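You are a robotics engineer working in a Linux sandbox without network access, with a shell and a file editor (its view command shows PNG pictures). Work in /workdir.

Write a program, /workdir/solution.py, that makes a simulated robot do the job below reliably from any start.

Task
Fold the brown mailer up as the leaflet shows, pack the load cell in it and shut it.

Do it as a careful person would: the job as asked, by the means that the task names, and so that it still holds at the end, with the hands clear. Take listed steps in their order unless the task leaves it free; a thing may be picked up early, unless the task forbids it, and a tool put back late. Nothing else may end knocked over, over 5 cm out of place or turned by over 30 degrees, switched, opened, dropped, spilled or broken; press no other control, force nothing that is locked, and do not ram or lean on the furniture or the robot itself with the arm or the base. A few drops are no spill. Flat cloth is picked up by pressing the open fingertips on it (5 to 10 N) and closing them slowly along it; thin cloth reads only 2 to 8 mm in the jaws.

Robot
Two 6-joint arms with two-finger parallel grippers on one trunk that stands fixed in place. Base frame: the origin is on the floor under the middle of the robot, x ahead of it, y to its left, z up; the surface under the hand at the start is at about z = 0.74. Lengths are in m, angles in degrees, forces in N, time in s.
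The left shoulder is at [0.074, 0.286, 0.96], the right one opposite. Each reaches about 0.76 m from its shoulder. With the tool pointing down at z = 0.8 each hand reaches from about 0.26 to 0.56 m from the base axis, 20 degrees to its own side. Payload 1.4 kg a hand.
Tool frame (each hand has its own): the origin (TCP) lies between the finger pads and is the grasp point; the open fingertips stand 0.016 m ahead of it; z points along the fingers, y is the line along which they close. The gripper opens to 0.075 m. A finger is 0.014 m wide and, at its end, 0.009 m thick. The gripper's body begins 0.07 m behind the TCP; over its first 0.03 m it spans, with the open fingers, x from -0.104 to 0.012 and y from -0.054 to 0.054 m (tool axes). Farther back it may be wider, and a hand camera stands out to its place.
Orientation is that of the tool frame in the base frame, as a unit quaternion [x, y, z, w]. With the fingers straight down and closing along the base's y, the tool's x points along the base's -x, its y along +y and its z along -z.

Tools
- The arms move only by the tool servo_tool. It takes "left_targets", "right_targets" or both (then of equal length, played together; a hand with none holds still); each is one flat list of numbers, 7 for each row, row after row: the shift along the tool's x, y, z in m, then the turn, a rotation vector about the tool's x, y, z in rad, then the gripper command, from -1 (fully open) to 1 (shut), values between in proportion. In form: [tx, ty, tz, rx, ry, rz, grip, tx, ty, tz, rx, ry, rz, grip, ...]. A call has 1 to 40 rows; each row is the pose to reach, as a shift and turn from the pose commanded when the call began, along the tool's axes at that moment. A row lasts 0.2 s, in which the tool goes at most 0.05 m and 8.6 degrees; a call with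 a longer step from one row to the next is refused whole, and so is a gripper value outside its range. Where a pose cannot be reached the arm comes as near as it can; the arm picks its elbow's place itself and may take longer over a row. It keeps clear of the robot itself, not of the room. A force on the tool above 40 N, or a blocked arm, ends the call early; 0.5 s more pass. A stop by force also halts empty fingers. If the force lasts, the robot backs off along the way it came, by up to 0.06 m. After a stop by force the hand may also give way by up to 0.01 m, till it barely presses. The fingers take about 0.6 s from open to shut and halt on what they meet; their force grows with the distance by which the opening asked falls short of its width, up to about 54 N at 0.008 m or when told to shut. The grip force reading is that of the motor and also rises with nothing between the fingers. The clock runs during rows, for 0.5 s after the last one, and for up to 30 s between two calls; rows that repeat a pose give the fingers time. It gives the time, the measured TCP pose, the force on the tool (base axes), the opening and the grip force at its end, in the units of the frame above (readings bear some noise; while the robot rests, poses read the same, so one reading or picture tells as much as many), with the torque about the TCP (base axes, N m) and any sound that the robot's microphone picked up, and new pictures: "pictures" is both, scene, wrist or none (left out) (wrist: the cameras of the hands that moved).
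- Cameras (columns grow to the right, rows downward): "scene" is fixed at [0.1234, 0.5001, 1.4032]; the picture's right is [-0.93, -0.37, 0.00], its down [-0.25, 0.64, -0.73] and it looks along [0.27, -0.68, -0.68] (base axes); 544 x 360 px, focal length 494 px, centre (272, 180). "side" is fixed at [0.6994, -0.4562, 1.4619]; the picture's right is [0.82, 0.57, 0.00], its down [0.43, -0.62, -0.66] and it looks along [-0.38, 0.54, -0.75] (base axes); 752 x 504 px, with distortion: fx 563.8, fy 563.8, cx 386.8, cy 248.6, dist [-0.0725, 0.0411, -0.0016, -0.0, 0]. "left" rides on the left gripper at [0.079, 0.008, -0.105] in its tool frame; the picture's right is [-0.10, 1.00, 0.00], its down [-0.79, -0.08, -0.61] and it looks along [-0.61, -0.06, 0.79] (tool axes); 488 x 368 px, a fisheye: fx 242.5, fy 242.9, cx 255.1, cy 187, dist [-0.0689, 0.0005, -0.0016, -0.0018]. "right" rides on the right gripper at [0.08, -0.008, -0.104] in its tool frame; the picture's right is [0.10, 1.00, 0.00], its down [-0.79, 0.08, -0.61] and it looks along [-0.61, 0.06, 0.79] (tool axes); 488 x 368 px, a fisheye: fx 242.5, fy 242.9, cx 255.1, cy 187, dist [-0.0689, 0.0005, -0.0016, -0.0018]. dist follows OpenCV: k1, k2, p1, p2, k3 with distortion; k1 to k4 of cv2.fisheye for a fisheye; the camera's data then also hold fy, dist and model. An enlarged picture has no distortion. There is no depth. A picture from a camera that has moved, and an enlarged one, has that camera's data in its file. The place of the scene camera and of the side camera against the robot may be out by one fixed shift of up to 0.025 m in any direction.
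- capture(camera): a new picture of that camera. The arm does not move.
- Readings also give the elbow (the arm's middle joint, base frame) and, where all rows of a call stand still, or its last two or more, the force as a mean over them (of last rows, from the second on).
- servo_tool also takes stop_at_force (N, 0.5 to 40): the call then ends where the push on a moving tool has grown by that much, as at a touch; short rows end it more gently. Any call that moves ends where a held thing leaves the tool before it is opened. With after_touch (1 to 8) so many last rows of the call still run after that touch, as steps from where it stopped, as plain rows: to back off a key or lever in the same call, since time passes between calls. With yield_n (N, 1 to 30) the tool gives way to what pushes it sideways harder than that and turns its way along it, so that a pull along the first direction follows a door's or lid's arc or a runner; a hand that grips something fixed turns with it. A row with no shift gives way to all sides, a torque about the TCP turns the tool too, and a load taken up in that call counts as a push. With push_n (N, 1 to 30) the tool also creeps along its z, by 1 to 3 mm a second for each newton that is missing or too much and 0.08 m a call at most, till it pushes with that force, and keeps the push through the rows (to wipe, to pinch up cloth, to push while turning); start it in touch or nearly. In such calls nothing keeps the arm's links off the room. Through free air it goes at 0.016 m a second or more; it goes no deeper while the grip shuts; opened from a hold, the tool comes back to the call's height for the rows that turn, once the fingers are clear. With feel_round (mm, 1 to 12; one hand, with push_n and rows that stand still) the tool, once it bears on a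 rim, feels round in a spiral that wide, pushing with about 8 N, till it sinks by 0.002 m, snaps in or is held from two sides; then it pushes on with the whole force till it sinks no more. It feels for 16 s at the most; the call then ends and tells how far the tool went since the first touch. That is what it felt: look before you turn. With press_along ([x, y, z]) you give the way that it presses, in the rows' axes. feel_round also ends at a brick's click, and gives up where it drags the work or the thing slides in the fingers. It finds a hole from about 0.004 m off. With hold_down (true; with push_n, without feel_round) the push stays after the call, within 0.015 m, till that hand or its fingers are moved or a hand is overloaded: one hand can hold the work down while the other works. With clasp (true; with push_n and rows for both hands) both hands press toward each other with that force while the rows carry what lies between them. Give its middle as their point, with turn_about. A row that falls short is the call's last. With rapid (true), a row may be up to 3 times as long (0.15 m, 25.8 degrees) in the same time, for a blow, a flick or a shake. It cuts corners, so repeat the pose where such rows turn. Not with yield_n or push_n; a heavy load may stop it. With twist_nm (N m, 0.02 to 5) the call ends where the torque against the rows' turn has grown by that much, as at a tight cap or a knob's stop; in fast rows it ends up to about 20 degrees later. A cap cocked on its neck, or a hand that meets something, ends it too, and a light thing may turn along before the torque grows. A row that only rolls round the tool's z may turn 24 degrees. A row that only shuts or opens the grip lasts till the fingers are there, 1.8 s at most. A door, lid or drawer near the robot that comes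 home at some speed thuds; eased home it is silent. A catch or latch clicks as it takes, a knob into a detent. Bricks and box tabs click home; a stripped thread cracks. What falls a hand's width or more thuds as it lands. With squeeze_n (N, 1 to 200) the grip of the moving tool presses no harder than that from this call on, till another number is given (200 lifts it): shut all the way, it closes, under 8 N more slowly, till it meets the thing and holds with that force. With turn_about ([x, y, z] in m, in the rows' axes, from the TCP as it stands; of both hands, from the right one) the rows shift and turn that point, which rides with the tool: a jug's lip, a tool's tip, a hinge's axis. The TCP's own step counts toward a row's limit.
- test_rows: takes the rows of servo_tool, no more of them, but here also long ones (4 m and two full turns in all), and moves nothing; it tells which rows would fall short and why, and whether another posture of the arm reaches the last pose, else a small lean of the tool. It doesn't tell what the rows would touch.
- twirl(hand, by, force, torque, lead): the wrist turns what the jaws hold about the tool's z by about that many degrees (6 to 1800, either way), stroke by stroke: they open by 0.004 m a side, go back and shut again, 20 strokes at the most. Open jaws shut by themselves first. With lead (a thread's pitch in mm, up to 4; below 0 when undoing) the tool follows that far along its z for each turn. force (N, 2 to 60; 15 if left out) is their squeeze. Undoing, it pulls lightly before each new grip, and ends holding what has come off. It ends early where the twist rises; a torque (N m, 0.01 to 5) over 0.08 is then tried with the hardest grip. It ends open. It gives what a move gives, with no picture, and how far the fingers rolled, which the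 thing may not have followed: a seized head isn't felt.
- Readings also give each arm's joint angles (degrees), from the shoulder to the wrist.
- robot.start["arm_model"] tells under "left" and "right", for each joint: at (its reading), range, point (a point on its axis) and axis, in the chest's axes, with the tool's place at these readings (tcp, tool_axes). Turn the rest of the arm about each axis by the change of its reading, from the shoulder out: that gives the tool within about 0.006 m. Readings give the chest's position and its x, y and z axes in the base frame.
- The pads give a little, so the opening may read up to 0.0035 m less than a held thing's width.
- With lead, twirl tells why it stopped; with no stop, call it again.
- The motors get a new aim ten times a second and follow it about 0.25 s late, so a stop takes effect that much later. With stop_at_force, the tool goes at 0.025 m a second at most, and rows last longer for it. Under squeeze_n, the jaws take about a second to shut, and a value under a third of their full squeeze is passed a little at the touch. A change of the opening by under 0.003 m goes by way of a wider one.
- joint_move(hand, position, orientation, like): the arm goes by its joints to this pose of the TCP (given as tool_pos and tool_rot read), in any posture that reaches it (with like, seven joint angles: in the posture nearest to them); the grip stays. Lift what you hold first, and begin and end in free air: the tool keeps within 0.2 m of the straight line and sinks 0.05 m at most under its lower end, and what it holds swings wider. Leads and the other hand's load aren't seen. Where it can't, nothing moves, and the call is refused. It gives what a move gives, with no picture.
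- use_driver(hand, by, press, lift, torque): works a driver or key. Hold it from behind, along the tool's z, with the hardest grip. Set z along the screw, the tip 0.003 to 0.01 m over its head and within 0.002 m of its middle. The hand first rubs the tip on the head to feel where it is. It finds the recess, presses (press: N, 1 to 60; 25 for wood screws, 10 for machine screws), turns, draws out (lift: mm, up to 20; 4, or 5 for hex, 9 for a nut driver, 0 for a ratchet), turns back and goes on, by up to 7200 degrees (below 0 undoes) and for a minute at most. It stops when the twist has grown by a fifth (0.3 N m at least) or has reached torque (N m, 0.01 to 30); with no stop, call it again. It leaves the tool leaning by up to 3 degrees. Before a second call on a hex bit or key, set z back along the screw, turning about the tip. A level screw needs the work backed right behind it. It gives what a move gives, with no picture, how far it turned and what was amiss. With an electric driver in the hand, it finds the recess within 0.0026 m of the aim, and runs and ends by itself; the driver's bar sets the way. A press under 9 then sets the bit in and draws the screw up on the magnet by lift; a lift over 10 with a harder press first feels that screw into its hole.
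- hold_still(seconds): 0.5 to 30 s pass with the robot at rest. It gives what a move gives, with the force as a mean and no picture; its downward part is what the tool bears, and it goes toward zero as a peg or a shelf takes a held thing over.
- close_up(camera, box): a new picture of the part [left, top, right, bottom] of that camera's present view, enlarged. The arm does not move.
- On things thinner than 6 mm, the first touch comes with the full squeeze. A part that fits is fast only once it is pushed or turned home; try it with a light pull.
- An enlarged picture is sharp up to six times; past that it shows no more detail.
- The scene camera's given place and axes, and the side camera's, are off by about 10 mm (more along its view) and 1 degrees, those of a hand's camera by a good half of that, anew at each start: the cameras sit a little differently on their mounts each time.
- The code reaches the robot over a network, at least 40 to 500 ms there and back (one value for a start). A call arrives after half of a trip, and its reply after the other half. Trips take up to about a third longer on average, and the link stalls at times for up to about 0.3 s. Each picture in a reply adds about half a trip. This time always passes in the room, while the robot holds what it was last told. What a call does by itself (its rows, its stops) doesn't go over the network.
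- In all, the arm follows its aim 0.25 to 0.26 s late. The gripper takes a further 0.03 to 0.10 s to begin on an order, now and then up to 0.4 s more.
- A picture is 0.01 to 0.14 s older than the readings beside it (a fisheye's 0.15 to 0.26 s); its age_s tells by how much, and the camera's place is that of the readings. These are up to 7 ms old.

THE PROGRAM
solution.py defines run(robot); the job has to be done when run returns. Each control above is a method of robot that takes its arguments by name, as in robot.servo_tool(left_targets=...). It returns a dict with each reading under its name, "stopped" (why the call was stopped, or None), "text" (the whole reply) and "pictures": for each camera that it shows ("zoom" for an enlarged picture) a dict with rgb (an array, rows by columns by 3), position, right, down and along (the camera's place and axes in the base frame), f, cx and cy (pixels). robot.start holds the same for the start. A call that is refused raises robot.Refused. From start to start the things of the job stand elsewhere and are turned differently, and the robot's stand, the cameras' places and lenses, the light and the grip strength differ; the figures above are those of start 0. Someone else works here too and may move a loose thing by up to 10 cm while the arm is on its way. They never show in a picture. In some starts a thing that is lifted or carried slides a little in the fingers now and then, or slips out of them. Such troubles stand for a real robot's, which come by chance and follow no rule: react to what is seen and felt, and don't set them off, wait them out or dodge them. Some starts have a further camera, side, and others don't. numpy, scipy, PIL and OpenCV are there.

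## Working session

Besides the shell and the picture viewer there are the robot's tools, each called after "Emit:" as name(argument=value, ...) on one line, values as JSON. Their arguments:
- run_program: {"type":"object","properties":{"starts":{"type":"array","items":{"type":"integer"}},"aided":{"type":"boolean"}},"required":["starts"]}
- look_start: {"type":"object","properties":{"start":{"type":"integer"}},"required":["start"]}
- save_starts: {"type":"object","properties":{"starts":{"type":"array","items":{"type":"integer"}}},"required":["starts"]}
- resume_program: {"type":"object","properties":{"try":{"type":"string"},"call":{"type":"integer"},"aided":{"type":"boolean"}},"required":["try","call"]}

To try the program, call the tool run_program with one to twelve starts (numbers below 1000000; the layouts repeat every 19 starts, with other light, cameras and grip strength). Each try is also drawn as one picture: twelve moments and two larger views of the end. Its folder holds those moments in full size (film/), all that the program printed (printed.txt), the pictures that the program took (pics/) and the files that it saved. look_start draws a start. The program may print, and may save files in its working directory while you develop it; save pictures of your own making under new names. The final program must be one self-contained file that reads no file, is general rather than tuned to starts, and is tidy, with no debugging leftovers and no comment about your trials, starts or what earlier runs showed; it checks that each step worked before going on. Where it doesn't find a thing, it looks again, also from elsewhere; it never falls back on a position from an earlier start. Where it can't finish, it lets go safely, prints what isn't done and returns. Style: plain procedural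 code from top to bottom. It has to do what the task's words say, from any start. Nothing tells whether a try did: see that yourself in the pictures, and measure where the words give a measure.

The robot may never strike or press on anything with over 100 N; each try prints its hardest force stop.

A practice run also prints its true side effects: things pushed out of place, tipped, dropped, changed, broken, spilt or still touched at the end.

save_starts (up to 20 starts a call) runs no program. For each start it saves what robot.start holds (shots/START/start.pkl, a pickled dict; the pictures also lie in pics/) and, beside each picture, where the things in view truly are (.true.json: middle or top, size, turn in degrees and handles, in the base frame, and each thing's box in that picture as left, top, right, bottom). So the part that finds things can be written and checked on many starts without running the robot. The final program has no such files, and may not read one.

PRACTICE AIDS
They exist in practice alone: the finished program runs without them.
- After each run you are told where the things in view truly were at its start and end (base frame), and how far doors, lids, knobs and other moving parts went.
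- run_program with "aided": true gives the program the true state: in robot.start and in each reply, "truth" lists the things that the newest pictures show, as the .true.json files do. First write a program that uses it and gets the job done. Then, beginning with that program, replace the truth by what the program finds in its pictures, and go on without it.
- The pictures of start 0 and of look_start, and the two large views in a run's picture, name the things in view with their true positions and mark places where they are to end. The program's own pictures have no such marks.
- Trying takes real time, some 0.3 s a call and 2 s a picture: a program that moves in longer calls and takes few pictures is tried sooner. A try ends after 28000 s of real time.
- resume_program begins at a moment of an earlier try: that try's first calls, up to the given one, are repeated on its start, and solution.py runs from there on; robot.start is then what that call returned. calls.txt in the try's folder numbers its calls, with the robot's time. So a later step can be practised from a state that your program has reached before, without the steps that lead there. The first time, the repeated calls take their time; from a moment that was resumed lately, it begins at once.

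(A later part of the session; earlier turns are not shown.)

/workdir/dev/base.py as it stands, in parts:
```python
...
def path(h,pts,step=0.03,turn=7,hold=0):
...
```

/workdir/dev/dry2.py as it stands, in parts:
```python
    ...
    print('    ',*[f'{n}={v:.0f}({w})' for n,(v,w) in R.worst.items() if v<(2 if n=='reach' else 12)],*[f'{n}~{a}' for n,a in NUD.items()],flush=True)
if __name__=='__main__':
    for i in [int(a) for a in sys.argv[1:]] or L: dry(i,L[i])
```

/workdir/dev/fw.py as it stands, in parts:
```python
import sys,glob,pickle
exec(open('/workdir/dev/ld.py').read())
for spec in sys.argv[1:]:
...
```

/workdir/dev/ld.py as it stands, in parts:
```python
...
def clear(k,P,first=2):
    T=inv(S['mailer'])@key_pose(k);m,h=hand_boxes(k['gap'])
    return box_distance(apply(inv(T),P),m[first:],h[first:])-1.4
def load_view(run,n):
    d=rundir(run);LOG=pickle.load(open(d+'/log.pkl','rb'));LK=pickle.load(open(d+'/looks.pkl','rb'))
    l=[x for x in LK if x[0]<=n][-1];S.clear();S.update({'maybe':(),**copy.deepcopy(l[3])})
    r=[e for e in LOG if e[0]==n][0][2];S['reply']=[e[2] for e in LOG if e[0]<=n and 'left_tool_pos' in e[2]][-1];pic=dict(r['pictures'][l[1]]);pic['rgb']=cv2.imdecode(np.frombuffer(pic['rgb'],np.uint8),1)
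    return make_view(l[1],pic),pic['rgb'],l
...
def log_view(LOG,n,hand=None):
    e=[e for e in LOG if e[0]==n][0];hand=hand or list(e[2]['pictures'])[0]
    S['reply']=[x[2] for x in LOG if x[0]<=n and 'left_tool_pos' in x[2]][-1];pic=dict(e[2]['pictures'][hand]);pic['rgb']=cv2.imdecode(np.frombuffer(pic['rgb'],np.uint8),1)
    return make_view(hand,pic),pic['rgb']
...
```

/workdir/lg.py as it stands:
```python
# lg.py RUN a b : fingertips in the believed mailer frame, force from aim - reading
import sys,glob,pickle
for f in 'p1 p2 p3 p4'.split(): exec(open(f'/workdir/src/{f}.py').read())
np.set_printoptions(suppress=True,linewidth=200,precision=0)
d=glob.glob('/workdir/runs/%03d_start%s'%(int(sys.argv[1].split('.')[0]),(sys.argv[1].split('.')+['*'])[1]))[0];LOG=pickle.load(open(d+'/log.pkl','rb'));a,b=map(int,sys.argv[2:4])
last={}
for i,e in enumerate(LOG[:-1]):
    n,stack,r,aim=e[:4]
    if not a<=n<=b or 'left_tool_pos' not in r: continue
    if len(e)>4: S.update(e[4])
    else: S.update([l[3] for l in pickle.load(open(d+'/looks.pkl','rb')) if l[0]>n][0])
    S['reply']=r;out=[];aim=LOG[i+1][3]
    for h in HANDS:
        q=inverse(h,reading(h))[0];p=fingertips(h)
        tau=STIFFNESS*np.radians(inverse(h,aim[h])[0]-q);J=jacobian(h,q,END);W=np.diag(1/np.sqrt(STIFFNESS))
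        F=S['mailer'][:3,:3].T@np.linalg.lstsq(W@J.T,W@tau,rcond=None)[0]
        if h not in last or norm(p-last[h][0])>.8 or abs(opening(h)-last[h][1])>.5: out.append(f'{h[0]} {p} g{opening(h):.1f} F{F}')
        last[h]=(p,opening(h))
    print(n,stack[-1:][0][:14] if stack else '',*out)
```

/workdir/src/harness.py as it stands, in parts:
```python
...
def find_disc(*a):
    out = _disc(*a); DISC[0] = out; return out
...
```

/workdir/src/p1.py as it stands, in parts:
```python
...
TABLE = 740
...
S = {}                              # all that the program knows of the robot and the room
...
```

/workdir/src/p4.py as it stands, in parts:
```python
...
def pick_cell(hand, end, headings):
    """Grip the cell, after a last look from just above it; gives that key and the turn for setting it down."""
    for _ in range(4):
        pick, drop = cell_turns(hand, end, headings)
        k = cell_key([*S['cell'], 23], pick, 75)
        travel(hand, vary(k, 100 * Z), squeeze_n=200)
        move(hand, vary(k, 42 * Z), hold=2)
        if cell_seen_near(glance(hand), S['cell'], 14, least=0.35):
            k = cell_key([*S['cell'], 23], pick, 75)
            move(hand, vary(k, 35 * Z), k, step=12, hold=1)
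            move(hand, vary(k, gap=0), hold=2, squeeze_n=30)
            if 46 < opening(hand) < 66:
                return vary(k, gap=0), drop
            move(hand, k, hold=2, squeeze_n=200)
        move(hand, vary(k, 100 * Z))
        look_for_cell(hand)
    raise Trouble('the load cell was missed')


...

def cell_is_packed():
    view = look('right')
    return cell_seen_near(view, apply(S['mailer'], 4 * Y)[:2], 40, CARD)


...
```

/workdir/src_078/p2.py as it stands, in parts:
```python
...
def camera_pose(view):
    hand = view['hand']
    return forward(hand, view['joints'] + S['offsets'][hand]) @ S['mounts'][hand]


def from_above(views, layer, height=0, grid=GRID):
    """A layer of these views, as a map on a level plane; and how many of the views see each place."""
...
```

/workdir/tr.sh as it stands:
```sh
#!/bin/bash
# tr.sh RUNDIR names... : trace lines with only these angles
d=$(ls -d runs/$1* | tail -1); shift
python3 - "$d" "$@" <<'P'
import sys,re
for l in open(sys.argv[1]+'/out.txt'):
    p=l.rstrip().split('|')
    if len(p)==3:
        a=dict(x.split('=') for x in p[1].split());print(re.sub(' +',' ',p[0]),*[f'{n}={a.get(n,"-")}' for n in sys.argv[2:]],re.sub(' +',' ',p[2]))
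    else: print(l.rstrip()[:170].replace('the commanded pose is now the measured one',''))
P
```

View /tmp/s.jpg

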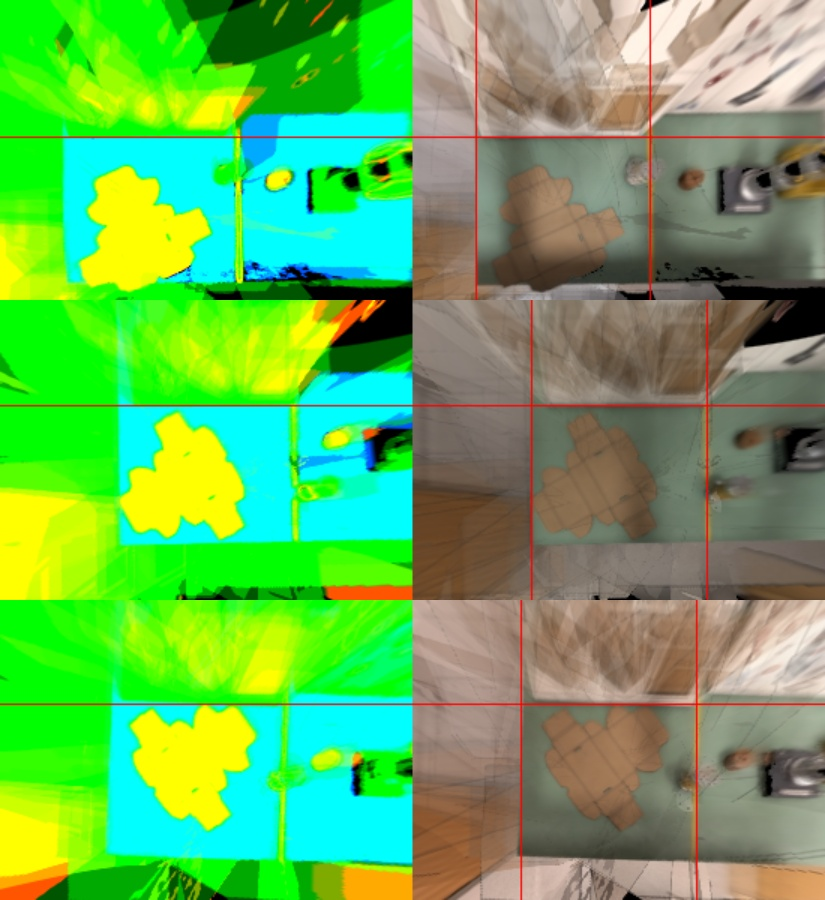

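```bash
cd /workdir && grep -H "^== 2" runs/*/out.txt | grep tape | sed -E 's/runs\/([0-9]+)_start([0-9]+).*\{/\2 \1 /' | sort -n -k1,1 -k2,2 | awk '{a[$1]=$0} END{for(k in a) print a[k]}' | sort -n; ls shots | tr '\n' ' '; python3 - <<'E'
import json,glob
for s in (0,14):
    for f in sorted(glob.glob(f'/workdir/shots/{s}/pics/*.true.json')):
        t=json.load(open(f));t=t if isinstance(t,list) else t.get('things',t)
        print(s,f[-20:],[(x['name'],x.get('centre')) for x in t if 'mailer' not in x['name']][:20])
E
```

```text
0 079 'tape': -244, 'near': 148, 'left': 220, 'far': 616}
1 079 'tape': -188, 'near': 248, 'left': 280, 'far': 616}
3 079 'tape': -160, 'near': 208, 'left': 308, 'far': 620}
5 079 'tape': -48, 'near': 296, 'left': 420, 'far': 764}
7 079 'tape': -80, 'near': 156, 'left': 380, 'far': 596}
10 079 'tape': -152, 'near': 208, 'left': 312, 'far': 656}
12 079 'tape': -184, 'near': 244, 'left': 280, 'far': 644}
14 079 'tape': -36, 'near': 148, 'left': 428, 'far': 532}
0 1 10 11 12 13 14 15 16 17 18 2 3 4 5 6 7 8 9 0 s/000_left.true.json [('load cell', [0.368, -0.214, 0.758]), ('red cable nut', [0.385, -0.477, 0.897]), ('cable bushing', [0.385, -0.477, 0.881]), ('blue head plate', [0.385, -0.477, 0.869]), ('rubber', [0.385, -0.477, 0.855]), ('cracked rubber', [0.415, -0.337, 0.748])]
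0 /000_right.true.json [('load cell', [0.368, -0.214, 0.758]), ('red cable nut', [0.385, -0.477, 0.897]), ('cable bushing', [0.385, -0.477, 0.881]), ('blue head plate', [0.385, -0.477, 0.869]), ('rubber', [0.385, -0.477, 0.855]), ('cracked rubber', [0.415, -0.337, 0.748])]
0 /000_scene.true.json [('load cell', [0.368, -0.214, 0.758]), ('red cable nut', [0.385, -0.477, 0.897]), ('cable bushing', [0.385, -0.477, 0.881]), ('blue head plate', [0.385, -0.477, 0.869]), ('rubber', [0.385, -0.477, 0.855]), ('cracked rubber', [0.415, -0.337, 0.748])]
0 s/000_side.true.json [('load cell', [0.368, -0.214, 0.758]), ('red cable nut', [0.385, -0.477, 0.897]), ('cable bushing', [0.385, -0.477, 0.881]), ('blue head plate', [0.385, -0.477, 0.869]), ('rubber', [0.385, -0.477, 0.855]), ('cracked rubber', [0.415, -0.337, 0.748])]
14 s/000_left.true.json [('load cell', [0.437, -0.001, 0.758]), ('red cable nut', [0.385, -0.277, 0.897]), ('cable bushing', [0.385, -0.277, 0.881]), ('blue head plate', [0.385, -0.277, 0.869]), ('rubber', [0.385, -0.277, 0.855]), ('neck disc', [0.385, -0.277, 0.842]), ('rubber', [0.385, -0.277, 0.83]), ('neck disc', [0.385, -0.277, 0.817]), ('rubber', [0.385, -0.277, 0.805]), ('neck disc', [0.385, -0.277, 0.792]), ('rubber', [0.385, -0.277, 0.78]), ('scrap tray', [0.425, -0.422, 0.752])]
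14 /000_right.true.json [('load cell', [0.437, -0.001, 0.758]), ('red cable nut', [0.385, -0.277, 0.897]), ('cable bushing', [0.385, -0.277, 0.881]), ('blue head plate', [0.385, -0.277, 0.869]), ('rubber', [0.385, -0.277, 0.855]), ('neck disc', [0.385, -0.277, 0.842]), ('rubber', [0.385, -0.277, 0.83]), ('neck disc', [0.385, -0.277, 0.817]), ('rubber', [0.385, -0.277, 0.805]), ('neck disc', [0.385, -0.277, 0.792]), ('rubber', [0.385, -0.277, 0.78]), ('scrap tray', [0.425, -0.422, 0.752])]
14 /000_scene.true.json [('load cell', [0.437, -0.001, 0.758]), ('red cable nut', [0.385, -0.277, 0.897]), ('cable bushing', [0.385, -0.277, 0.881]), ('blue head plate', [0.385, -0.277, 0.869]), ('rubber', [0.385, -0.277, 0.855]), ('neck disc', [0.385, -0.277, 0.842]), ('rubber', [0.385, -0.277, 0.83]), ('neck disc', [0.385, -0.277, 0.817]), ('rubber', [0.385, -0.277, 0.805]), ('neck disc', [0.385, -0.277, 0.792]), ('rubber', [0.385, -0.277, 0.78]), ('scrap tray', [0.425, -0.422, 0.752])]
14 s/000_side.true.json [('load cell', [0.437, -0.001, 0.758]), ('red cable nut', [0.385, -0.277, 0.897]), ('cable bushing', [0.385, -0.277, 0.881]), ('blue head plate', [0.385, -0.277, 0.869]), ('rubber', [0.385, -0.277, 0.855]), ('neck disc', [0.385, -0.277, 0.842]), ('rubber', [0.385, -0.277, 0.83]), ('neck disc', [0.385, -0.277, 0.817]), ('rubber', [0.385, -0.277, 0.805]), ('neck disc', [0.385, -0.277, 0.792]), ('rubber', [0.385, -0.277, 0.78]), ('scrap tray', [0.425, -0.422, 0.752])]
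```

```bash
cd /workdir && ./tr.sh 079_start10 back lid flap wingL wingR | sed -n '/>> 405/,/>> 448/p' | cut -c1-150; ./tr.sh 079_start0 back lid flap wingL wingR | sed -n '/== 12/,/>> 452/p' | cut -c1-150 | grep -E "look|r\[" | head -30; python3 lg.py 79.10 296 336
```

```text
>> 405 Trying to shut the lid: the tuck flap did not bend.
  416 look l [427  92 -87] [  7.1 -12.7  -1.8] front=85/87 back=85/86 flap=8/5 wingR=100/104 q 0.94
  419 look r [427  96 -87] [ 7.5 -9.3 -2.4] front=86/87 back=85/86 q 0.98
 422 shut_lid:1770 r[110 47 95] g43.7  back=86 lid=- flap=5 wingL=98 wingR=104  [420 105 741] -85.0 0
 424 shut_lid:1770 r[45 55 95] g37.6  back=86 lid=- flap=5 wingL=98 wingR=123  [425 108 741] -81.0 0
 426 shut_lid:1770 r[27 43 96] g20.0  back=86 lid=- flap=5 wingL=98 wingR=125  [417 128 741] -83.0 0
 428 shut_lid:1770 r[47 49 93] g0.2  back=86 lid=- flap=5 wingL=98 wingR=104  [414 129 741] -86.0 0
>> 428 Trying to shut the lid: the right wing did not fold.
  436 look l [421 117 -88] [  7.5 -11.7  -1.6] front=87/87 back=84/86 wingR=100/104 q 0.94
  439 look r [423 121 -88] [ 8.6 -8.3 -1.9] front=85/87 back=86/86 q 1.00
 442 shut_lid:1770 r[111 46 94] g44.3  back=86 lid=- flap=5 wingL=98 wingR=104  [414 129 741] -86.0 0
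 444 shut_lid:1770 r[45 56 96] g37.9  back=86 lid=- flap=5 wingL=98 wingR=124  [420 132 741] -81.0 0
 446 shut_lid:1770 r[29 42 95] g19.8  back=86 lid=- flap=5 wingL=98 wingR=128  [413 151 741] -86.0 0
 448 shut_lid:1770 r[46 47 94] g0.0  back=86 lid=- flap=5 wingL=98 wingR=104  [408 161 741] -90.0 0
>> 448 Trying to shut the lid: the right wing did not fold.
  363 look l [442  34 -89] [-2.2 -4.1 -0.7] front=87/88 back=88/88 q 0.94
  374 look r [444  38 -88] [-1.4  0.4 -0.4] front=87/88 back=88/88 q 0.88
 377 shut_lid:1770 r[123 68 100] g0.4  back=88 lid=- flap=- wingL=- wingR=-  [445 38 741] -88.0 0
 379 shut_lid:1770 r[46 45 91] g37.9  back=88 lid=- flap=- wingL=- wingR=142  [444 37 741] -88.0 0
 381 shut_lid:1770 r[32 35 92] g20.0  back=88 lid=- flap=- wingL=- wingR=154  [444 37 741] -88.0 0
 383 shut_lid:1770 r[43 40 92] g5.1  back=88 lid=- flap=- wingL=- wingR=172  [441 35 741] -89.0 0
 391 shut_lid:1770 r[47 42 89] g5.1  back=88 lid=- flap=- wingL=- wingR=172  [443 32 741] -90.0 0
  393 look l [441  28 -90] [-1.8 -4.2 -0.1] front=85/88 back=87/88 lid=2/0 backearR=69/89 wingR=170/172 q 0.96
  412 look l [439  27 -89] [-2.6 -4.1 -0.2] front=86/87 back=88/87 backearR=69/89 wingL=97/100 q 0.97
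 417 shut_lid:1772 l[-10 52 163] g0.0 r[44 48 89] g5.0  back=87 lid=3 flap=14 wingL=100 wingR=172  [444 24 741] -89.0 0
 419 shut_lid:1772 l[ -9 51 164] g9.0 r[44 46 89] g5.1  back=87 lid=4 flap=17 wingL=100 wingR=172  [443 23 742] -88.0 0
 421 shut_lid:1772 l[ -9 52 164] g19.4 r[44 46 89] g5.1  back=87 lid=4 flap=20 wingL=100 wingR=172  [442 23 742] -88.0 0
 423 shut_lid:1772 l[-10 54 165] g29.7 r[44 45 89] g5.2  back=88 lid=4 flap=20 wingL=100 wingR=172  [441 22 741] -87.0 0
 425 shut_lid:1772 l[ -9 63 164] g43.9 r[44 44 89] g5.2  back=88 lid=4 flap=18 wingL=100 wingR=172  [441 22 741] -87.0 0
 427 shut_lid:1772 l[ -7 65 160] g44.0 r[44 43 89] g5.1  back=88 lid=3 flap=17 wingL=100 wingR=172  [441 22 741] -87.0 0
 429 shut_lid:1772 l[ -7 66 159] g42.4 r[44 43 89] g5.1  back=88 lid=3 flap=16 wingL=100 wingR=172  [441 22 741] -88.0 0
  440 look l [444  17 -91] [-2.7 -5.1 -0.5] front=86/87 back=89/88 flap=24/7 wingR=95/104 q 0.85
  443 look r [445  22 -91] [-2.5 -0.1 -0.6] front=86/87 back=89/88 backearR=69/89 q 0.86
 446 shut_lid:1770 r[111 42 96] g44.0  back=88 lid=- flap=7 wingL=100 wingR=104  [447 22 741] -90.0 0
 448 shut_lid:1770 r[44 50 95] g38.1  back=88 lid=- flap=7 wingL=100 wingR=121  [453 27 741] -85.0 0
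 450 shut_lid:1770 r[30 39 94] g20.1  back=88 lid=- flap=7 wingL=100 wingR=127  [447 42 741] -87.0 0
 452 shut_lid:1770 r[48 45 95] g0.0  back=88 lid=- flap=7 wingL=100 wingR=104  [442 53 741] -93.0 0
296 let_go l [-31. -49.  41.] g2.3 F[-1. -1.  1.] r [ 71. -27. 152.] g75.1 F[-0.  0. -0.]
297 let_go l [-32. -55.  40.] g22.2 F[-0.  0.  0.]
298 let_go l [-86. -56. 173.] g22.2 F[-0. -0.  1.]
299 park l [-255. -149.  249.] g74.8 F[-0.  0.  1.]
300 snapshot r [ 72. -25. 153.] g75.1 F[-0.  0. -1.]
302 snapshot r [261. 125. 127.] g75.1 F[ 0. -0. -0.]
304 pick_cell r [263. 159. 108.] g75.1 F[ 0. -1.  1.]
305 pick_cell r [261. 161.  57.] g75.1 F[-0.  1. -1.]
307 pick_cell r [259. 158.  16.] g75.1 F[-0.  1. -2.]
308 pick_cell r [259. 158.  15.] g59.0 F[-0.  1. -1.]
309 carry_cell r [253. 170.  51.] g39.1 F[  2. -16.  12.]
310 set_aim r [254. 169.  52.] g18.9 F[  1. -15.  12.]
311 set_aim r [235. 145.  55.] g0.1 F[ 0. -1.  1.]
312 carry_cell r [156.  18.  50.] g0.1 F[ 0. -1.  2.]
313 park r [156.  17.  50.] g0.1 F[ 0. -1.  1.]
314 stand_back r [157.  17.  49.] g20.2 F[-0. -0.  0.]
315 stand_back r [157. -26.  88.] g20.2 F[ 1. -1.  1.]
316 stand_back r [159. -29. 145.] g20.2 F[ 0. -1.  1.]
317 park r [ 464. -163.  249.] g74.4 F[-0.  0.  1.]
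318 park
319 snapshot r [ 74. -23. 152.] g74.4 F[-0.  0. -0.]
321 snapshot l [-255. -145.  249.] g74.8 F[-0. -0.  1.] r [156.  -0. 130.] g74.4 F[ 0.  0. -1.]
323 snapshot r [275. 122. 125.] g74.4 F[ 0.  0. -0.]
325 pick_cell r [264. 160. 109.] g74.4 F[ 0. -0.  1.]
326 pick_cell r [263. 161.  57.] g74.4 F[-0.  1. -1.]
328 pick_cell r [264. 160.  15.] g74.4 F[-0.  1. -2.]
329 pick_cell r [264. 162.  16.] g51.1 F[-0.  1. -1.]
330 carry_cell r [161.   8.  37.] g51.1 F[ 1. -2.  5.]
331 carry_cell r [-7. 19. 41.] g51.1 F[-0.  1.  1.]
332 carry_cell r [-4. 17. 23.] g51.1 F[-0.  1. -2.]
333 carry_cell r [-4. 17. 23.] g62.9 F[-0.  1. -2.]
334 carry_cell r [  2. -13. 108.] g62.9 F[ 0. -1.  1.]
335 snapshot r [ 72. -25. 148.] g74.9 F[ 0. -0.  1.]
```

```bash
cd /workdir && cat > dev/cells.py <<'E'
import sys,glob,pickle
for d in sorted(glob.glob('/workdir/runs/*/log.pkl')):
    if int(d.split('/')[-2][:3])<int(sys.argv[1]): continue
    L=pickle.load(open(d,'rb'));out=[];last=None
    for e in L:
        st=e[1]
        if st and ('carry_cell' in st) and 'right_opening' in e[2]:
            g=e[2]['right_opening']*1000
            if g<62 or (last or 99)<62: out.append(('%d:'%e[0] if last is None or last>62 else '')+'%.0f'%g+('!' if e[2]['stopped'] else ''))
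            last=g
    if out: print(d.split('/')[-2],*out)
E
python3 dev/cells.py 60
```

```text
065_start10 29:59 59 59 71
067_start10 29:59 59 59 71
067_start12 29:51 51 51 63
067_start7 29:50 35 0 75 44:58 51 51 63
072_start10 287:0
073_start0 47:51 51 51 51 64
073_start10 47:51 51 51 51 63 306:51 51 51 51 63
073_start12 47:51 51 51 51 63 360:51 51 51 51 63
073_start5 47:51 51 51 51 63
073_start7 55:58 51! 51 51 51 51 51 63
076_start0 47:51 51 51 51 63
076_start10 47:59 59 59 59 71
076_start12 47:51 51 51 51 63
076_start7 47:58 51 51 51 63
078_start0 47:51 51 51 51 63 308:51 51 51 51 63
078_start10 47:59 59 59 59 70 312:46 75 321:45 75 330:45 75 339:45 75 358:45 75 367:51 51 51 51 62
078_start12 47:51 51 51 51 63 312:51 51 51 51 63
078_start5 47:51 51 51 51 63 319:52 52 52 52 64 355:0 75 364:52 52 75 380:51 51 75 396:51 51
079_start0 47:51 52 52 52 64 353:51 51 51 51 64
079_start1 47:60 60 60 60 71
079_start10 47:59 59 59 59 71 308:59 39! 19 0 0 74 329:51 51 51 51 63
079_start14 47:59 58 58 58 70
079_start3 47:51 51 51 51 63 333:51 51 51 51 63
079_start5 47:51 51 51 51 63 377:51 51 51 51 63
079_start7 47:51 51 51 51 63
```

```bash
cd /workdir && cat > dev/ring.py <<'E'
exec(open('/workdir/dev/ld.py').read())
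def ring(view,grid,height):
    step=grid[1,0,0]-grid[0,0,0]
    shade,_=from_above([{**view,'open':np.ones_like(view['open']),'shade':np.log(view['grey']+10).astype(np.float32)}],'shade',height,grid)
    gx,gy=np.gradient(cv2.GaussianBlur(shade,(0,0),0.8/step),step)
    g=(gx+1j*gy)**2/(gx**2+gy**2+THR**2)
    half=int(40/step);dx,dy=np.mgrid[-half:half+1,-half:half+1]*step;r=np.hypot(dx,dy)
    k=np.exp(-((r-RAD)/W)**2/2);k=k/k.sum()*np.exp(2j*np.arctan2(dy,dx))
    sc=cv2.filter2D(np.float32(g.real),-1,np.float32(k.real))+cv2.filter2D(np.float32(g.imag),-1,np.float32(k.imag))
    grid,sc=grid[half:-half,half:-half],sc[half:-half,half:-half]
    s=np.unravel_index(sc.argmax(),sc.shape);far=norm(grid-grid[s],axis=2)>12
    return grid[s],sc[s],sc[far].max()
THR,RAD,W=0.02,26,1.0
import os
if not os.path.exists('/tmp/cellviews.pkl'):
  V=[]
  for d in sorted(glob.glob('/workdir/runs/07[89]*/log.pkl')):
    LOG=pickle.load(open(d,'rb'));M=pickle.load(open(d.replace('log','marks'),'rb'));n=0
    if 2 not in M: continue
    for e in LOG:
        if e[2].get('pictures') and e[1] and set(e[1])&{'pick_cell','look_for_cell','_cell','cell_is_packed'} and 'right' in e[2]['pictures'] and e[0]>39:
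            t=[t for t in e[2].get('truth',[]) if t['name']=='load cell']
            if not t or n>9: continue
            S.clear();S.update(M[2][0]);v,rgb=log_view(LOG,e[0],'right');n+=1
            V.append((d.split('/')[-2],e[0],e[1][-2:],v,rgb,np.array(t[0]['centre'])*1000,S['offsets'],S['mounts']))
  pickle.dump(V,open('/tmp/cellviews.pkl','wb'))
V=pickle.load(open('/tmp/cellviews.pkl','rb'))
if __name__=='__main__':
  for name,n,st,v,rgb,c,S['offsets'],S['mounts'] in V:
    grid=np.round(c[:2])+np.mgrid[-82:83,-82:83].transpose(1,2,0);h=c[2]-TABLE+18
    a,sa=find_disc([v],grid,h);b,sb,s2=ring(v,grid,h)
    cam=camera_pose(v)[:3,3]-(c+[0,0,18])
    print(name,n,st[0][:9],'elev %.0f d %.0f'%(np.degrees(np.arcsin(cam[2]/norm(cam))),norm(cam)),'disc',a-c[:2],'%.2f'%sa,'ring',b-c[:2],'%.2f %.2f'%(sb,s2))
E
python3 dev/ring.py
```

```text
078_start0 42 snapshot elev 67 d 234 disc [-1. -4.] 0.89 ring [-1. -5.] 0.67 0.33
078_start0 45 pick_cell elev 33 d 142 disc [-1. -5.] 0.89 ring [-1. -5.] 0.58 0.32
078_start0 54 snapshot elev 66 d 235 disc [-1. -8.] 0.86 ring [-1. -8.] 0.71 0.31
078_start0 301 snapshot elev 59 d 253 disc [-1. -9.] 0.82 ring [-1. -9.] 0.72 0.39
078_start0 303 snapshot elev 67 d 236 disc [-1. -9.] 0.86 ring [-2. -8.] 0.75 0.38
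078_start0 306 pick_cell elev 34 d 143 disc [ 0. -8.] 0.59 ring [ 0. -8.] 0.64 0.34
078_start10 42 snapshot elev 56 d 238 disc [  1. -22.] 0.84 ring [  1. -22.] 0.75 0.35
078_start10 45 pick_cell elev 29 d 149 disc [  1. -23.] 0.81 ring [  1. -23.] 0.75 0.33
078_start10 54 snapshot elev 56 d 238 disc [  2. -22.] 0.82 ring [  2. -22.] 0.77 0.40
078_start10 307 snapshot elev 53 d 230 disc [  2. -23.] 0.82 ring [  2. -24.] 0.75 0.32
078_start10 310 pick_cell elev 22 d 156 disc [  0. -24.] 0.65 ring [  0. -25.] 0.53 0.30
078_start10 316 snapshot elev 51 d 234 disc [  0. -23.] 0.76 ring [  0. -23.] 0.73 0.32
078_start10 319 pick_cell elev 21 d 158 disc [ -1. -24.] 0.63 ring [ -1. -25.] 0.54 0.31
078_start10 325 snapshot elev 51 d 235 disc [  0. -22.] 0.73 ring [  0. -23.] 0.74 0.32
078_start10 328 pick_cell elev 22 d 157 disc [ -3. -24.] 0.62 ring [ -2. -26.] 0.53 0.32
078_start10 334 snapshot elev 51 d 234 disc [  0. -23.] 0.72 ring [  0. -23.] 0.73 0.26
078_start12 42 snapshot elev 69 d 230 disc [-1. -1.] 0.84 ring [-1.  0.] 0.62 0.28
078_start12 45 pick_cell elev 30 d 152 disc [2. 0.] 0.92 ring [ 2. -1.] 0.72 0.33
078_start12 54 snapshot elev 58 d 232 disc [-2.  1.] 0.76 ring [-2.  1.] 0.77 0.42
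078_start12 307 snapshot elev 59 d 229 disc [-2.  1.] 0.77 ring [-1.  1.] 0.80 0.43
078_start12 310 pick_cell elev 31 d 151 disc [-1.  0.] 0.69 ring [-1.  0.] 0.56 0.32
078_start5 42 snapshot elev 65 d 232 disc [-11.  -5.] 0.84 ring [-11.  -5.] 0.41 0.33
078_start5 45 pick_cell elev 28 d 163 disc [-11.  -6.] 0.92 ring [-11.  -6.] 0.76 0.30
078_start5 54 snapshot elev 44 d 238 disc [-11.  -7.] 0.86 ring [-11.  -7.] 0.60 0.33
078_start5 314 snapshot elev 45 d 239 disc [-10. -10.] 0.86 ring [-10. -10.] 0.65 0.34
078_start5 317 pick_cell elev 19 d 158 disc [-11.  -8.] 0.87 ring [-11.  -8.] 0.65 0.24
078_start5 344 snapshot elev 55 d 236 disc [-9. -6.] 0.81 ring [-8. -4.] 0.85 0.39
078_start5 347 pick_cell elev 14 d 152 disc [ -8. -14.] 0.32 ring [3. 7.] 0.50 0.34
078_start5 350 snapshot elev 30 d 236 disc [-8. -3.] 0.60 ring [-7. -2.] 0.71 0.38
078_start5 353 pick_cell elev 14 d 151 disc [ -9. -13.] 0.36 ring [3. 8.] 0.55 0.33
078_start5 359 snapshot elev 31 d 232 disc [-7. -3.] 0.82 ring [-8. -3.] 0.69 0.39
079_start0 42 snapshot elev 67 d 233 disc [-1. -5.] 0.90 ring [-1. -6.] 0.70 0.31
079_start0 45 pick_cell elev 31 d 136 disc [-1. -6.] 0.88 ring [-1. -6.] 0.81 0.26
079_start0 54 snapshot elev 67 d 234 disc [-1. -1.] 0.90 ring [-1. -2.] 0.76 0.30
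079_start0 348 snapshot elev 67 d 234 disc [-1. -3.] 0.89 ring [-1. -3.] 0.80 0.29
079_start0 351 pick_cell elev 24 d 135 disc [ 1. -2.] 0.55 ring [ 2. -2.] 0.58 0.23
079_start1 42 snapshot elev 70 d 229 disc [ 0. -3.] 0.87 ring [ 1. -2.] 0.64 0.38
079_start1 45 pick_cell elev 31 d 127 disc [ 1. -1.] 0.90 ring [ 0. -2.] 0.77 0.28
079_start1 54 snapshot elev 60 d 228 disc [4. 0.] 0.84 ring [4. 0.] 0.71 0.39
079_start10 42 snapshot elev 56 d 238 disc [  1. -22.] 0.85 ring [  1. -22.] 0.75 0.35
079_start10 45 pick_cell elev 26 d 148 disc [  0. -22.] 0.76 ring [  0. -23.] 0.69 0.32
079_start10 54 snapshot elev 56 d 239 disc [  2. -21.] 0.79 ring [  3. -21.] 0.77 0.39
079_start10 303 snapshot elev 60 d 228 disc [  3. -23.] 0.87 ring [  3. -23.] 0.76 0.30
079_start10 306 pick_cell elev 20 d 144 disc [  0. -20.] 0.61 ring [  1. -22.] 0.61 0.28
079_start10 322 snapshot elev 41 d 329 disc [ -2. -19.] 0.64 ring [ -2. -20.] 0.43 0.24
079_start10 324 snapshot elev 55 d 239 disc [  3. -23.] 0.77 ring [  3. -24.] 0.75 0.35
079_start10 327 pick_cell elev 20 d 145 disc [  1. -23.] 0.60 ring [  2. -24.] 0.61 0.26
079_start12 42 snapshot elev 69 d 230 disc [-1.  0.] 0.84 ring [-1.  0.] 0.63 0.30
079_start12 45 pick_cell elev 62 d 81 disc [ 19. -21.] 0.88 ring [ 19. -22.] 0.49 0.28
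079_start12 48 snapshot elev 55 d 262 disc [-1. -3.] 0.64 ring [-1. -2.] 0.68 0.40
079_start12 50 snapshot elev 67 d 232 disc [-2.  0.] 0.83 ring [-2.  1.] 0.79 0.34
079_start12 53 pick_cell elev 28 d 150 disc [ -1. -30.] 0.24 ring [-2.  1.] 0.52 0.30
079_start12 56 snapshot elev 68 d 230 disc [-2.  0.] 0.85 ring [-2.  1.] 0.80 0.37
079_start12 59 pick_cell elev 27 d 148 disc [  1. -31.] 0.25 ring [-2.  0.] 0.54 0.29
079_start12 62 snapshot elev 67 d 231 disc [-2.  0.] 0.84 ring [-2.  0.] 0.79 0.33
079_start12 65 pick_cell elev 27 d 151 disc [ -1. -32.] 0.26 ring [-2. -1.] 0.50 0.28
079_start12 68 snapshot elev 68 d 230 disc [-3. -1.] 0.85 ring [-2.  0.] 0.79 0.33
079_start14 42 snapshot elev 72 d 228 disc [-7.  5.] 0.92 ring [-8.  6.] 0.86 0.38
079_start14 45 pick_cell elev 28 d 131 disc [-7.  3.] 0.90 ring [-7.  5.] 0.58 0.29
079_start14 54 snapshot elev 70 d 230 disc [-3.  4.] 0.93 ring [-3.  5.] 0.78 0.33
079_start3 42 snapshot elev 65 d 237 disc [ -1. -22.] 0.85 ring [ -1. -24.] 0.50 0.27
079_start3 45 pick_cell elev 26 d 154 disc [ -3. -23.] 0.93 ring [ -2. -24.] 0.68 0.31
079_start3 54 snapshot elev 53 d 247 disc [ -3. -29.] 0.76 ring [ -4. -30.] 0.74 0.36
079_start3 328 snapshot elev 54 d 246 disc [ -3. -31.] 0.78 ring [ -3. -31.] 0.74 0.36
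079_start3 331 pick_cell elev 20 d 154 disc [ -7. -31.] 0.69 ring [ -7. -34.] 0.39 0.28
079_start5 42 snapshot elev 65 d 233 disc [-11.  -5.] 0.83 ring [-11.  -5.] 0.44 0.31
079_start5 45 pick_cell elev 25 d 161 disc [-11.  -6.] 0.91 ring [-11.  -6.] 0.75 0.31
079_start5 54 snapshot elev 45 d 240 disc [-12.  -7.] 0.85 ring [-12.  -8.] 0.62 0.34
079_start5 372 snapshot elev 45 d 240 disc [-10. -10.] 0.85 ring [-11. -10.] 0.63 0.32
079_start5 375 pick_cell elev 13 d 155 disc [-21.  -6.] 0.53 ring [-15.  -6.] 0.45 0.19
079_start5 398 snapshot elev 28 d 228 disc [-27. -23.] 0.17 ring [-2.  4.] 0.63 0.55
079_start5 400 snapshot elev 24 d 409 disc [-42. -42.] 0.00 ring [ 11. -39.] 0.31 0.30
079_start5 402 snapshot elev 28 d 531 disc [-42. -42.] 0.00 ring [ 18. -31.] 0.25 0.18
079_start5 404 snapshot elev 24 d 457 disc [-16. -42.] 0.16 ring [  1. -16.] 0.60 0.39
079_start5 416 snapshot elev 24 d 458 disc [-16. -42.] 0.15 ring [  2. -17.] 0.62 0.43
079_start7 42 snapshot elev 72 d 224 disc [10.  9.] 0.88 ring [10. 10.] 0.75 0.38
079_start7 45 pick_cell elev 44 d 154 disc [10.  9.] 0.91 ring [10.  9.] 0.68 0.30
079_start7 54 snapshot elev 61 d 226 disc [ 7. 13.] 0.88 ring [ 7. 13.] 0.80 0.33
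```

```bash
cd /workdir && wc -l src/*.py && cat src/p1.py
```

```text
  116 src/harness.py
  292 src/p1.py
  255 src/p2.py
  457 src/p3.py
  866 src/p4.py
 1986 total
"""Fold a flat mailer (FEFCO 0427) as its leaflet shows, pack the load cell in it and shut it.

Lengths are in mm, angles in degrees, forces in N. The mailer's own frame lies under the middle of its
base, with x to its right, y towards the lid and z up. The hand cameras find the mailer and the angles of
its creases by fitting a model of it to their pictures; the same fit checks each fold.
"""
from functools import lru_cache
from itertools import product

import cv2
import numpy as np
from numpy.linalg import inv, norm
from scipy.optimize import least_squares
from scipy.spatial.transform import Rotation

HANDS = ('left', 'right')
OTHER = {'left': 'right', 'right': 'left'}
SIDE = {'left': -1, 'right': 1}     # the side of the mailer that a hand works on
TAG = {'left': 'L', 'right': 'R'}
TABLE = 740
CARD = 2.8
CELL_RADIUS, CELL_HEIGHT, CELL_WEIGHT = 26, 36, 4

S = {}                              # all that the program knows of the robot and the room


class Trouble(Exception):
    """A step did not go as meant."""


# ---------------------------------------------------------------- geometry

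def cos(a):
    return np.cos(np.radians(a))


def sin(a):
    return np.sin(np.radians(a))


def rx(a):
    c, s = cos(a), sin(a)
    return np.array([[1, 0, 0], [0, c, -s], [0, s, c]])


def ry(a):
    c, s = cos(a), sin(a)
    return np.array([[c, 0, s], [0, 1, 0], [-s, 0, c]])


def rz(a):
    c, s = cos(a), sin(a)
    return np.array([[c, -s, 0], [s, c, 0], [0, 0, 1]])


def spin(vector):
    return cv2.Rodrigues(np.radians(np.array(vector, float)))[0]


def spin_of(turn):
    return np.degrees(Rotation.from_matrix(turn).as_rotvec())


def pose(place, turn=np.eye(3)):
    matrix = np.eye(4)
    matrix[:3, :3], matrix[:3, 3] = turn, place
    return matrix


def twist(v):
    return pose(v[:3], spin(v[3:6]))


def apply(matrix, points):
    return np.asarray(points) @ matrix[:3, :3].T + matrix[:3, 3]


def on_table(x, y, yaw):
    return pose([x, y, TABLE], rz(yaw))


def azimuth(v):
    return np.degrees(np.arctan2(v[1], v[0]))


def planar(frame):
    return np.array([frame[0, 3], frame[1, 3], azimuth(frame[:3, 0])])


def wrap(a):
    return (a + 180) % 360 - 180


def unit(v):
    return v / (norm(v, axis=-1, keepdims=True) + 1e-9)


# ---------------------------------------------------------------- the arms

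LIMITS = np.array([[-148, 173], [-88, 118], [2, 175], [-88, 88], [2, 178], [-118, 118]], float)
STIFFNESS = np.array([80, 80, 80, 10, 10, 10]) * 1000.0     # N mm a radian
LINKS = np.array([[0, 0, 264], [-60, 0, 245], [0, 0, 74]])
WRIST_TO_TOOL = np.array([44.1, 0, 166.3])
ARM_RADIUS = 42


def shoulder(hand):
    return np.array([60, -300 * SIDE[hand], 960])


def forward(hand, q):
    """The tool's pose at these joint angles."""
    s = SIDE[hand]
    turn = rz(s * q[0])
    place = shoulder(hand) + turn @ [20, 0, 0]
    for angle, link in zip(q[1:4], LINKS):
        turn = turn @ ry(angle)
        place = place + turn @ link
    turn = turn @ rx(s * (q[4] - 90)) @ rz(s * q[5])
    return pose(place + turn @ WRIST_TO_TOOL, turn)


def inverse(hand, tool):
    """The joint angles for this pose of the tool, and how far they stay from the arm's limits."""
    s = SIDE[hand]
    wrist = tool[:3, 3] - tool[:3, :3] @ WRIST_TO_TOOL - shoulder(hand)
    heading = azimuth(wrist)
    turn = rz(-heading) @ tool[:3, :3]
    pitch = azimuth([turn[2, 2], turn[0, 2]]) % 360
    roll = -np.degrees(np.arcsin(np.clip(turn[1, 2], -1, 1)))
    rest = rx(-roll) @ ry(-pitch) @ turn
    out = np.hypot(*wrist[:2]) - 20 - LINKS[2, 2] * sin(pitch)
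    up = wrist[2] - LINKS[2, 2] * cos(pitch)
    upper, fore = norm(LINKS[:2], axis=1)
    stretch = (out ** 2 + up ** 2 - upper ** 2 - fore ** 2) / (2 * upper * fore)
    bend = np.degrees(np.arccos(np.clip(stretch, -1, 1)))
    lift = azimuth([up, out]) - azimuth([upper + fore * cos(bend), fore * sin(bend)])
    elbow = bend + azimuth([LINKS[1, 2], -LINKS[1, 0]])
    q = np.array([s * heading, lift, elbow, pitch - lift - elbow, 90 + s * roll, s * azimuth(rest[:, 0])])
    return q, min((q - LIMITS[:, 0]).min(), (LIMITS[:, 1] - q).min(), (0.985 - stretch) * 200)


def jacobian(hand, q, point):
    here = apply(forward(hand, q), point)
    moved = [apply(forward(hand, q + 0.01 * step), point) for step in np.eye(6)]
    return (np.array(moved) - here).T / np.radians(0.01)


@lru_cache
def hand_boxes(gap):
    """The hand as boxes in the tool's frame (middles and half sizes): fingers, body, wrist and camera."""
    slices = ((-7, 4, 17, 7.5), (-20, -8, 4, 8.5), (-34, -20, -8, 11), (-52, -32, -20, 15),
              (-78, -44, -32, 20), (-104, -64, -44, 23))
    boxes = [(x, 8, *sorted([s * gap / 2, s * (gap / 2 + thick)]), z0, z1)
             for x, z0, z1, thick in slices for s in (-1, 1)]
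    boxes += [(-104, 12, -54, 54, -86, -64), (-98, -14, -29, 29, -112, -86), (-73, -15, -29, 29, -240, -112),
              (-15, 80, -12, 12, -122, -110), (72, 104, -22, 22, -131, -99)]
    boxes = np.reshape(boxes, (-1, 3, 2))
    return boxes.mean(2), np.ptp(boxes, axis=2) / 2


def arm_points(hand, tool):
    """Middles of balls that make up the forearm and the wrist."""
    q = inverse(hand, tool)[0]
    turn = rz(SIDE[hand] * q[0])
    joints = [shoulder(hand) + turn @ [20, 0, 0]]
    for angle, link in zip(q[1:4], LINKS):
        turn = turn @ ry(angle)
        joints.append(joints[-1] + turn @ link)
    return np.array([*np.linspace(joints[1], joints[2], 7), joints[3] + turn @ [-65, 0, 0],
                     joints[3] + turn @ [-50, 0, -45]])


def hand_corners(tool, gap):
    middles, halves = hand_boxes(gap)
    return apply(tool, middles[:, None] + halves[:, None] * np.array(list(product((-1, 1), repeat=3))))


def box_distance(points, middles, halves):
    outside = abs(points[:, None] - middles) - halves
    return (norm(np.maximum(outside, 0), axis=2) + np.minimum(outside.max(2), 0)).min()


def reading(hand):
    reply = S['reply']
    return pose(np.array(reply[hand + '_tool_pos']) * 1000,
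                Rotation.from_quat(reply[hand + '_tool_rot']).as_matrix())


def corrected(hand, tool):
    """Where the tool truly is when it reads so, by the calibrated joint offsets."""
    return forward(hand, inverse(hand, tool)[0] + S['offsets'][hand])


def tool_pose(hand):
    return corrected(hand, reading(hand))


def opening(hand):
    return S['reply'][hand + '_opening'] * 1000


# ---------------------------------------------------------------- the mailer

def mirror(outline):
    return [(-x, y) for x, y in outline[::-1]]


def lay_out_panels():
    """Each panel of the flat blank: its parent, a point and the axis of its crease, and its outline."""
    middle = {
        'base': (None, 0, 1, [(73.2, -44), (73.2, 44)]),
        'front': ('base', -44, -1, [(0.1, -81.5), (5.4, -83), (9.4, -86.9), (10.9, -92.4), (70.2, -92.4),
                                    (70.2, -44)]),
        'back': ('base', 44, 1, [(70.2, 44), (70.2, 93.2)]),
        'lid': ('back', 93.2, 1, [(62.3, 93.2), (62.3, 177.6)]),
        'flap': ('lid', 177.6, 1, [(57.2, 177.6), (57.2, 199), (55.6, 207), (51, 213.8), (44.3, 218.4),
                                   (36.2, 220)])}
    paired = {
        'outer': ('base', 73.2, [(73.2, -44), (79, -45.4), (122.3, -45.4), (122.3, 45.4), (79, 45.4),
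                                 (73.2, 44)]),
        'top': ('outer', 122.3, [(122.3, -41.2), (129.2, -41.2), (129.2, 41.2), (122.3, 41.2)]),
        'inner': ('top', 129.2, [(129.2, -41.2), (175.7, -38.4), (175.7, -10), (178.7, -8), (178.7, 8),
                                 (175.7, 10), (175.7, 38.4), (129.2, 41.2)]),
        'frontear': ('front', 70.2, [(70.2, -90.2), (84.5, -89.5), (109.6, -75), (109.6, -50.5), (106, -47),
                                     (70.2, -47)]),
        'backear': ('back', 70.2, [(70.2, 47), (106, 47), (109.6, 50.5), (109.6, 75.5), (84.5, 90),
                                   (70.2, 90.8)]),
        'wing': ('lid', 62.3, [(62.3, 95.8), (69, 97), (76, 101), (83, 107), (89.5, 113.5), (96, 122),
                               (101.8, 131.5), (101.8, 157), (62.3, 170.5)])}
    panels = {name: (parent, np.array([0, y, 0]), np.array([way, 0, 0]), np.array(half + mirror(half)))
              for name, (parent, y, way, half) in middle.items()}
    for (name, (parent, x, outline)), hand in product(paired.items(), HANDS):
        s, tag = SIDE[hand], TAG[hand]
        panels[name + tag] = (parent if parent in middle else parent + tag, np.array([s * x, 0, 0]),
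                              np.array([0, -s, 0]), np.array(outline if s > 0 else mirror(outline)))
    return panels


def rim_points(spacing):
    """Points all along the panels' outlines: place, the step along the outline there, and the panel."""
    places, steps, owners = [], [], []
    for index, (_, _, _, outline) in enumerate(PANELS.values()):
        outline = np.c_[outline, np.zeros(len(outline))]
        for a, b in zip(outline, np.roll(outline, -1, 0)):
            count = max(1, int(norm(b - a) / spacing))
            places += [a + (b - a) * (i + 0.5) / count for i in range(count)]
            steps += [(b - a) / count] * count
            owners += [index] * count
    return np.array(places), np.array(steps), np.array(owners)


PANELS = lay_out_panels()
FINE_RIM, COARSE_RIM = rim_points(4), rim_points(10)
STENCIL_ORIGIN = np.array([200, 150])
STENCILS = np.array([cv2.fillPoly(np.zeros((800, 800), np.uint8),
                                  [np.int32((outline + STENCIL_ORIGIN) * 16)], 1, shift=3)
                     for _, _, _, outline in PANELS.values()])


def panel_frames(angles):
    """For each panel, the pose that takes it from the flat blank to its place at these crease angles."""
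    frames = {'base': pose([0, 0, CARD / 2])}
    for name, (parent, point, axis, _) in PANELS.items():
        if parent:
            turn = spin(axis * angles.get(name, 0))
            frames[name] = frames[parent] @ pose(point - turn @ point, turn)
    return frames


def placed_panels(frame, angles):
    return frame @ np.array(list(panel_frames(angles).values()))


def place_points(frames, points, owners):
    return np.einsum('nij,nj->ni', frames[owners, :3, :3], points) + frames[owners, :3, 3]


def first_hit(frames, points, faces):
    """Where rays from the origin first meet card; 1 is at the given points, infinity is nowhere."""
    back = inv(frames)
    eye, rays = back[:, :3, 3], points @ back[:, :3, :3].transpose(0, 2, 1)
    nearest = np.full(len(points), np.inf)
    for face in faces:
        along = (face - eye[:, 2:]) / np.where(abs(rays[..., 2]) < 1e-6, 1e-6, rays[..., 2])
        spot = np.clip((eye[:, None, :2] + along[..., None] * rays[..., :2] + STENCIL_ORIGIN) * 2 + 0.5, 0, 799)
        column, row = spot.astype(int).transpose(2, 0, 1)
        met = (STENCILS[np.arange(len(frames))[:, None], row, column] > 0) & (along > 0)
        nearest = np.minimum(nearest, np.where(met, along, np.inf).min(0))
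    return nearest
```

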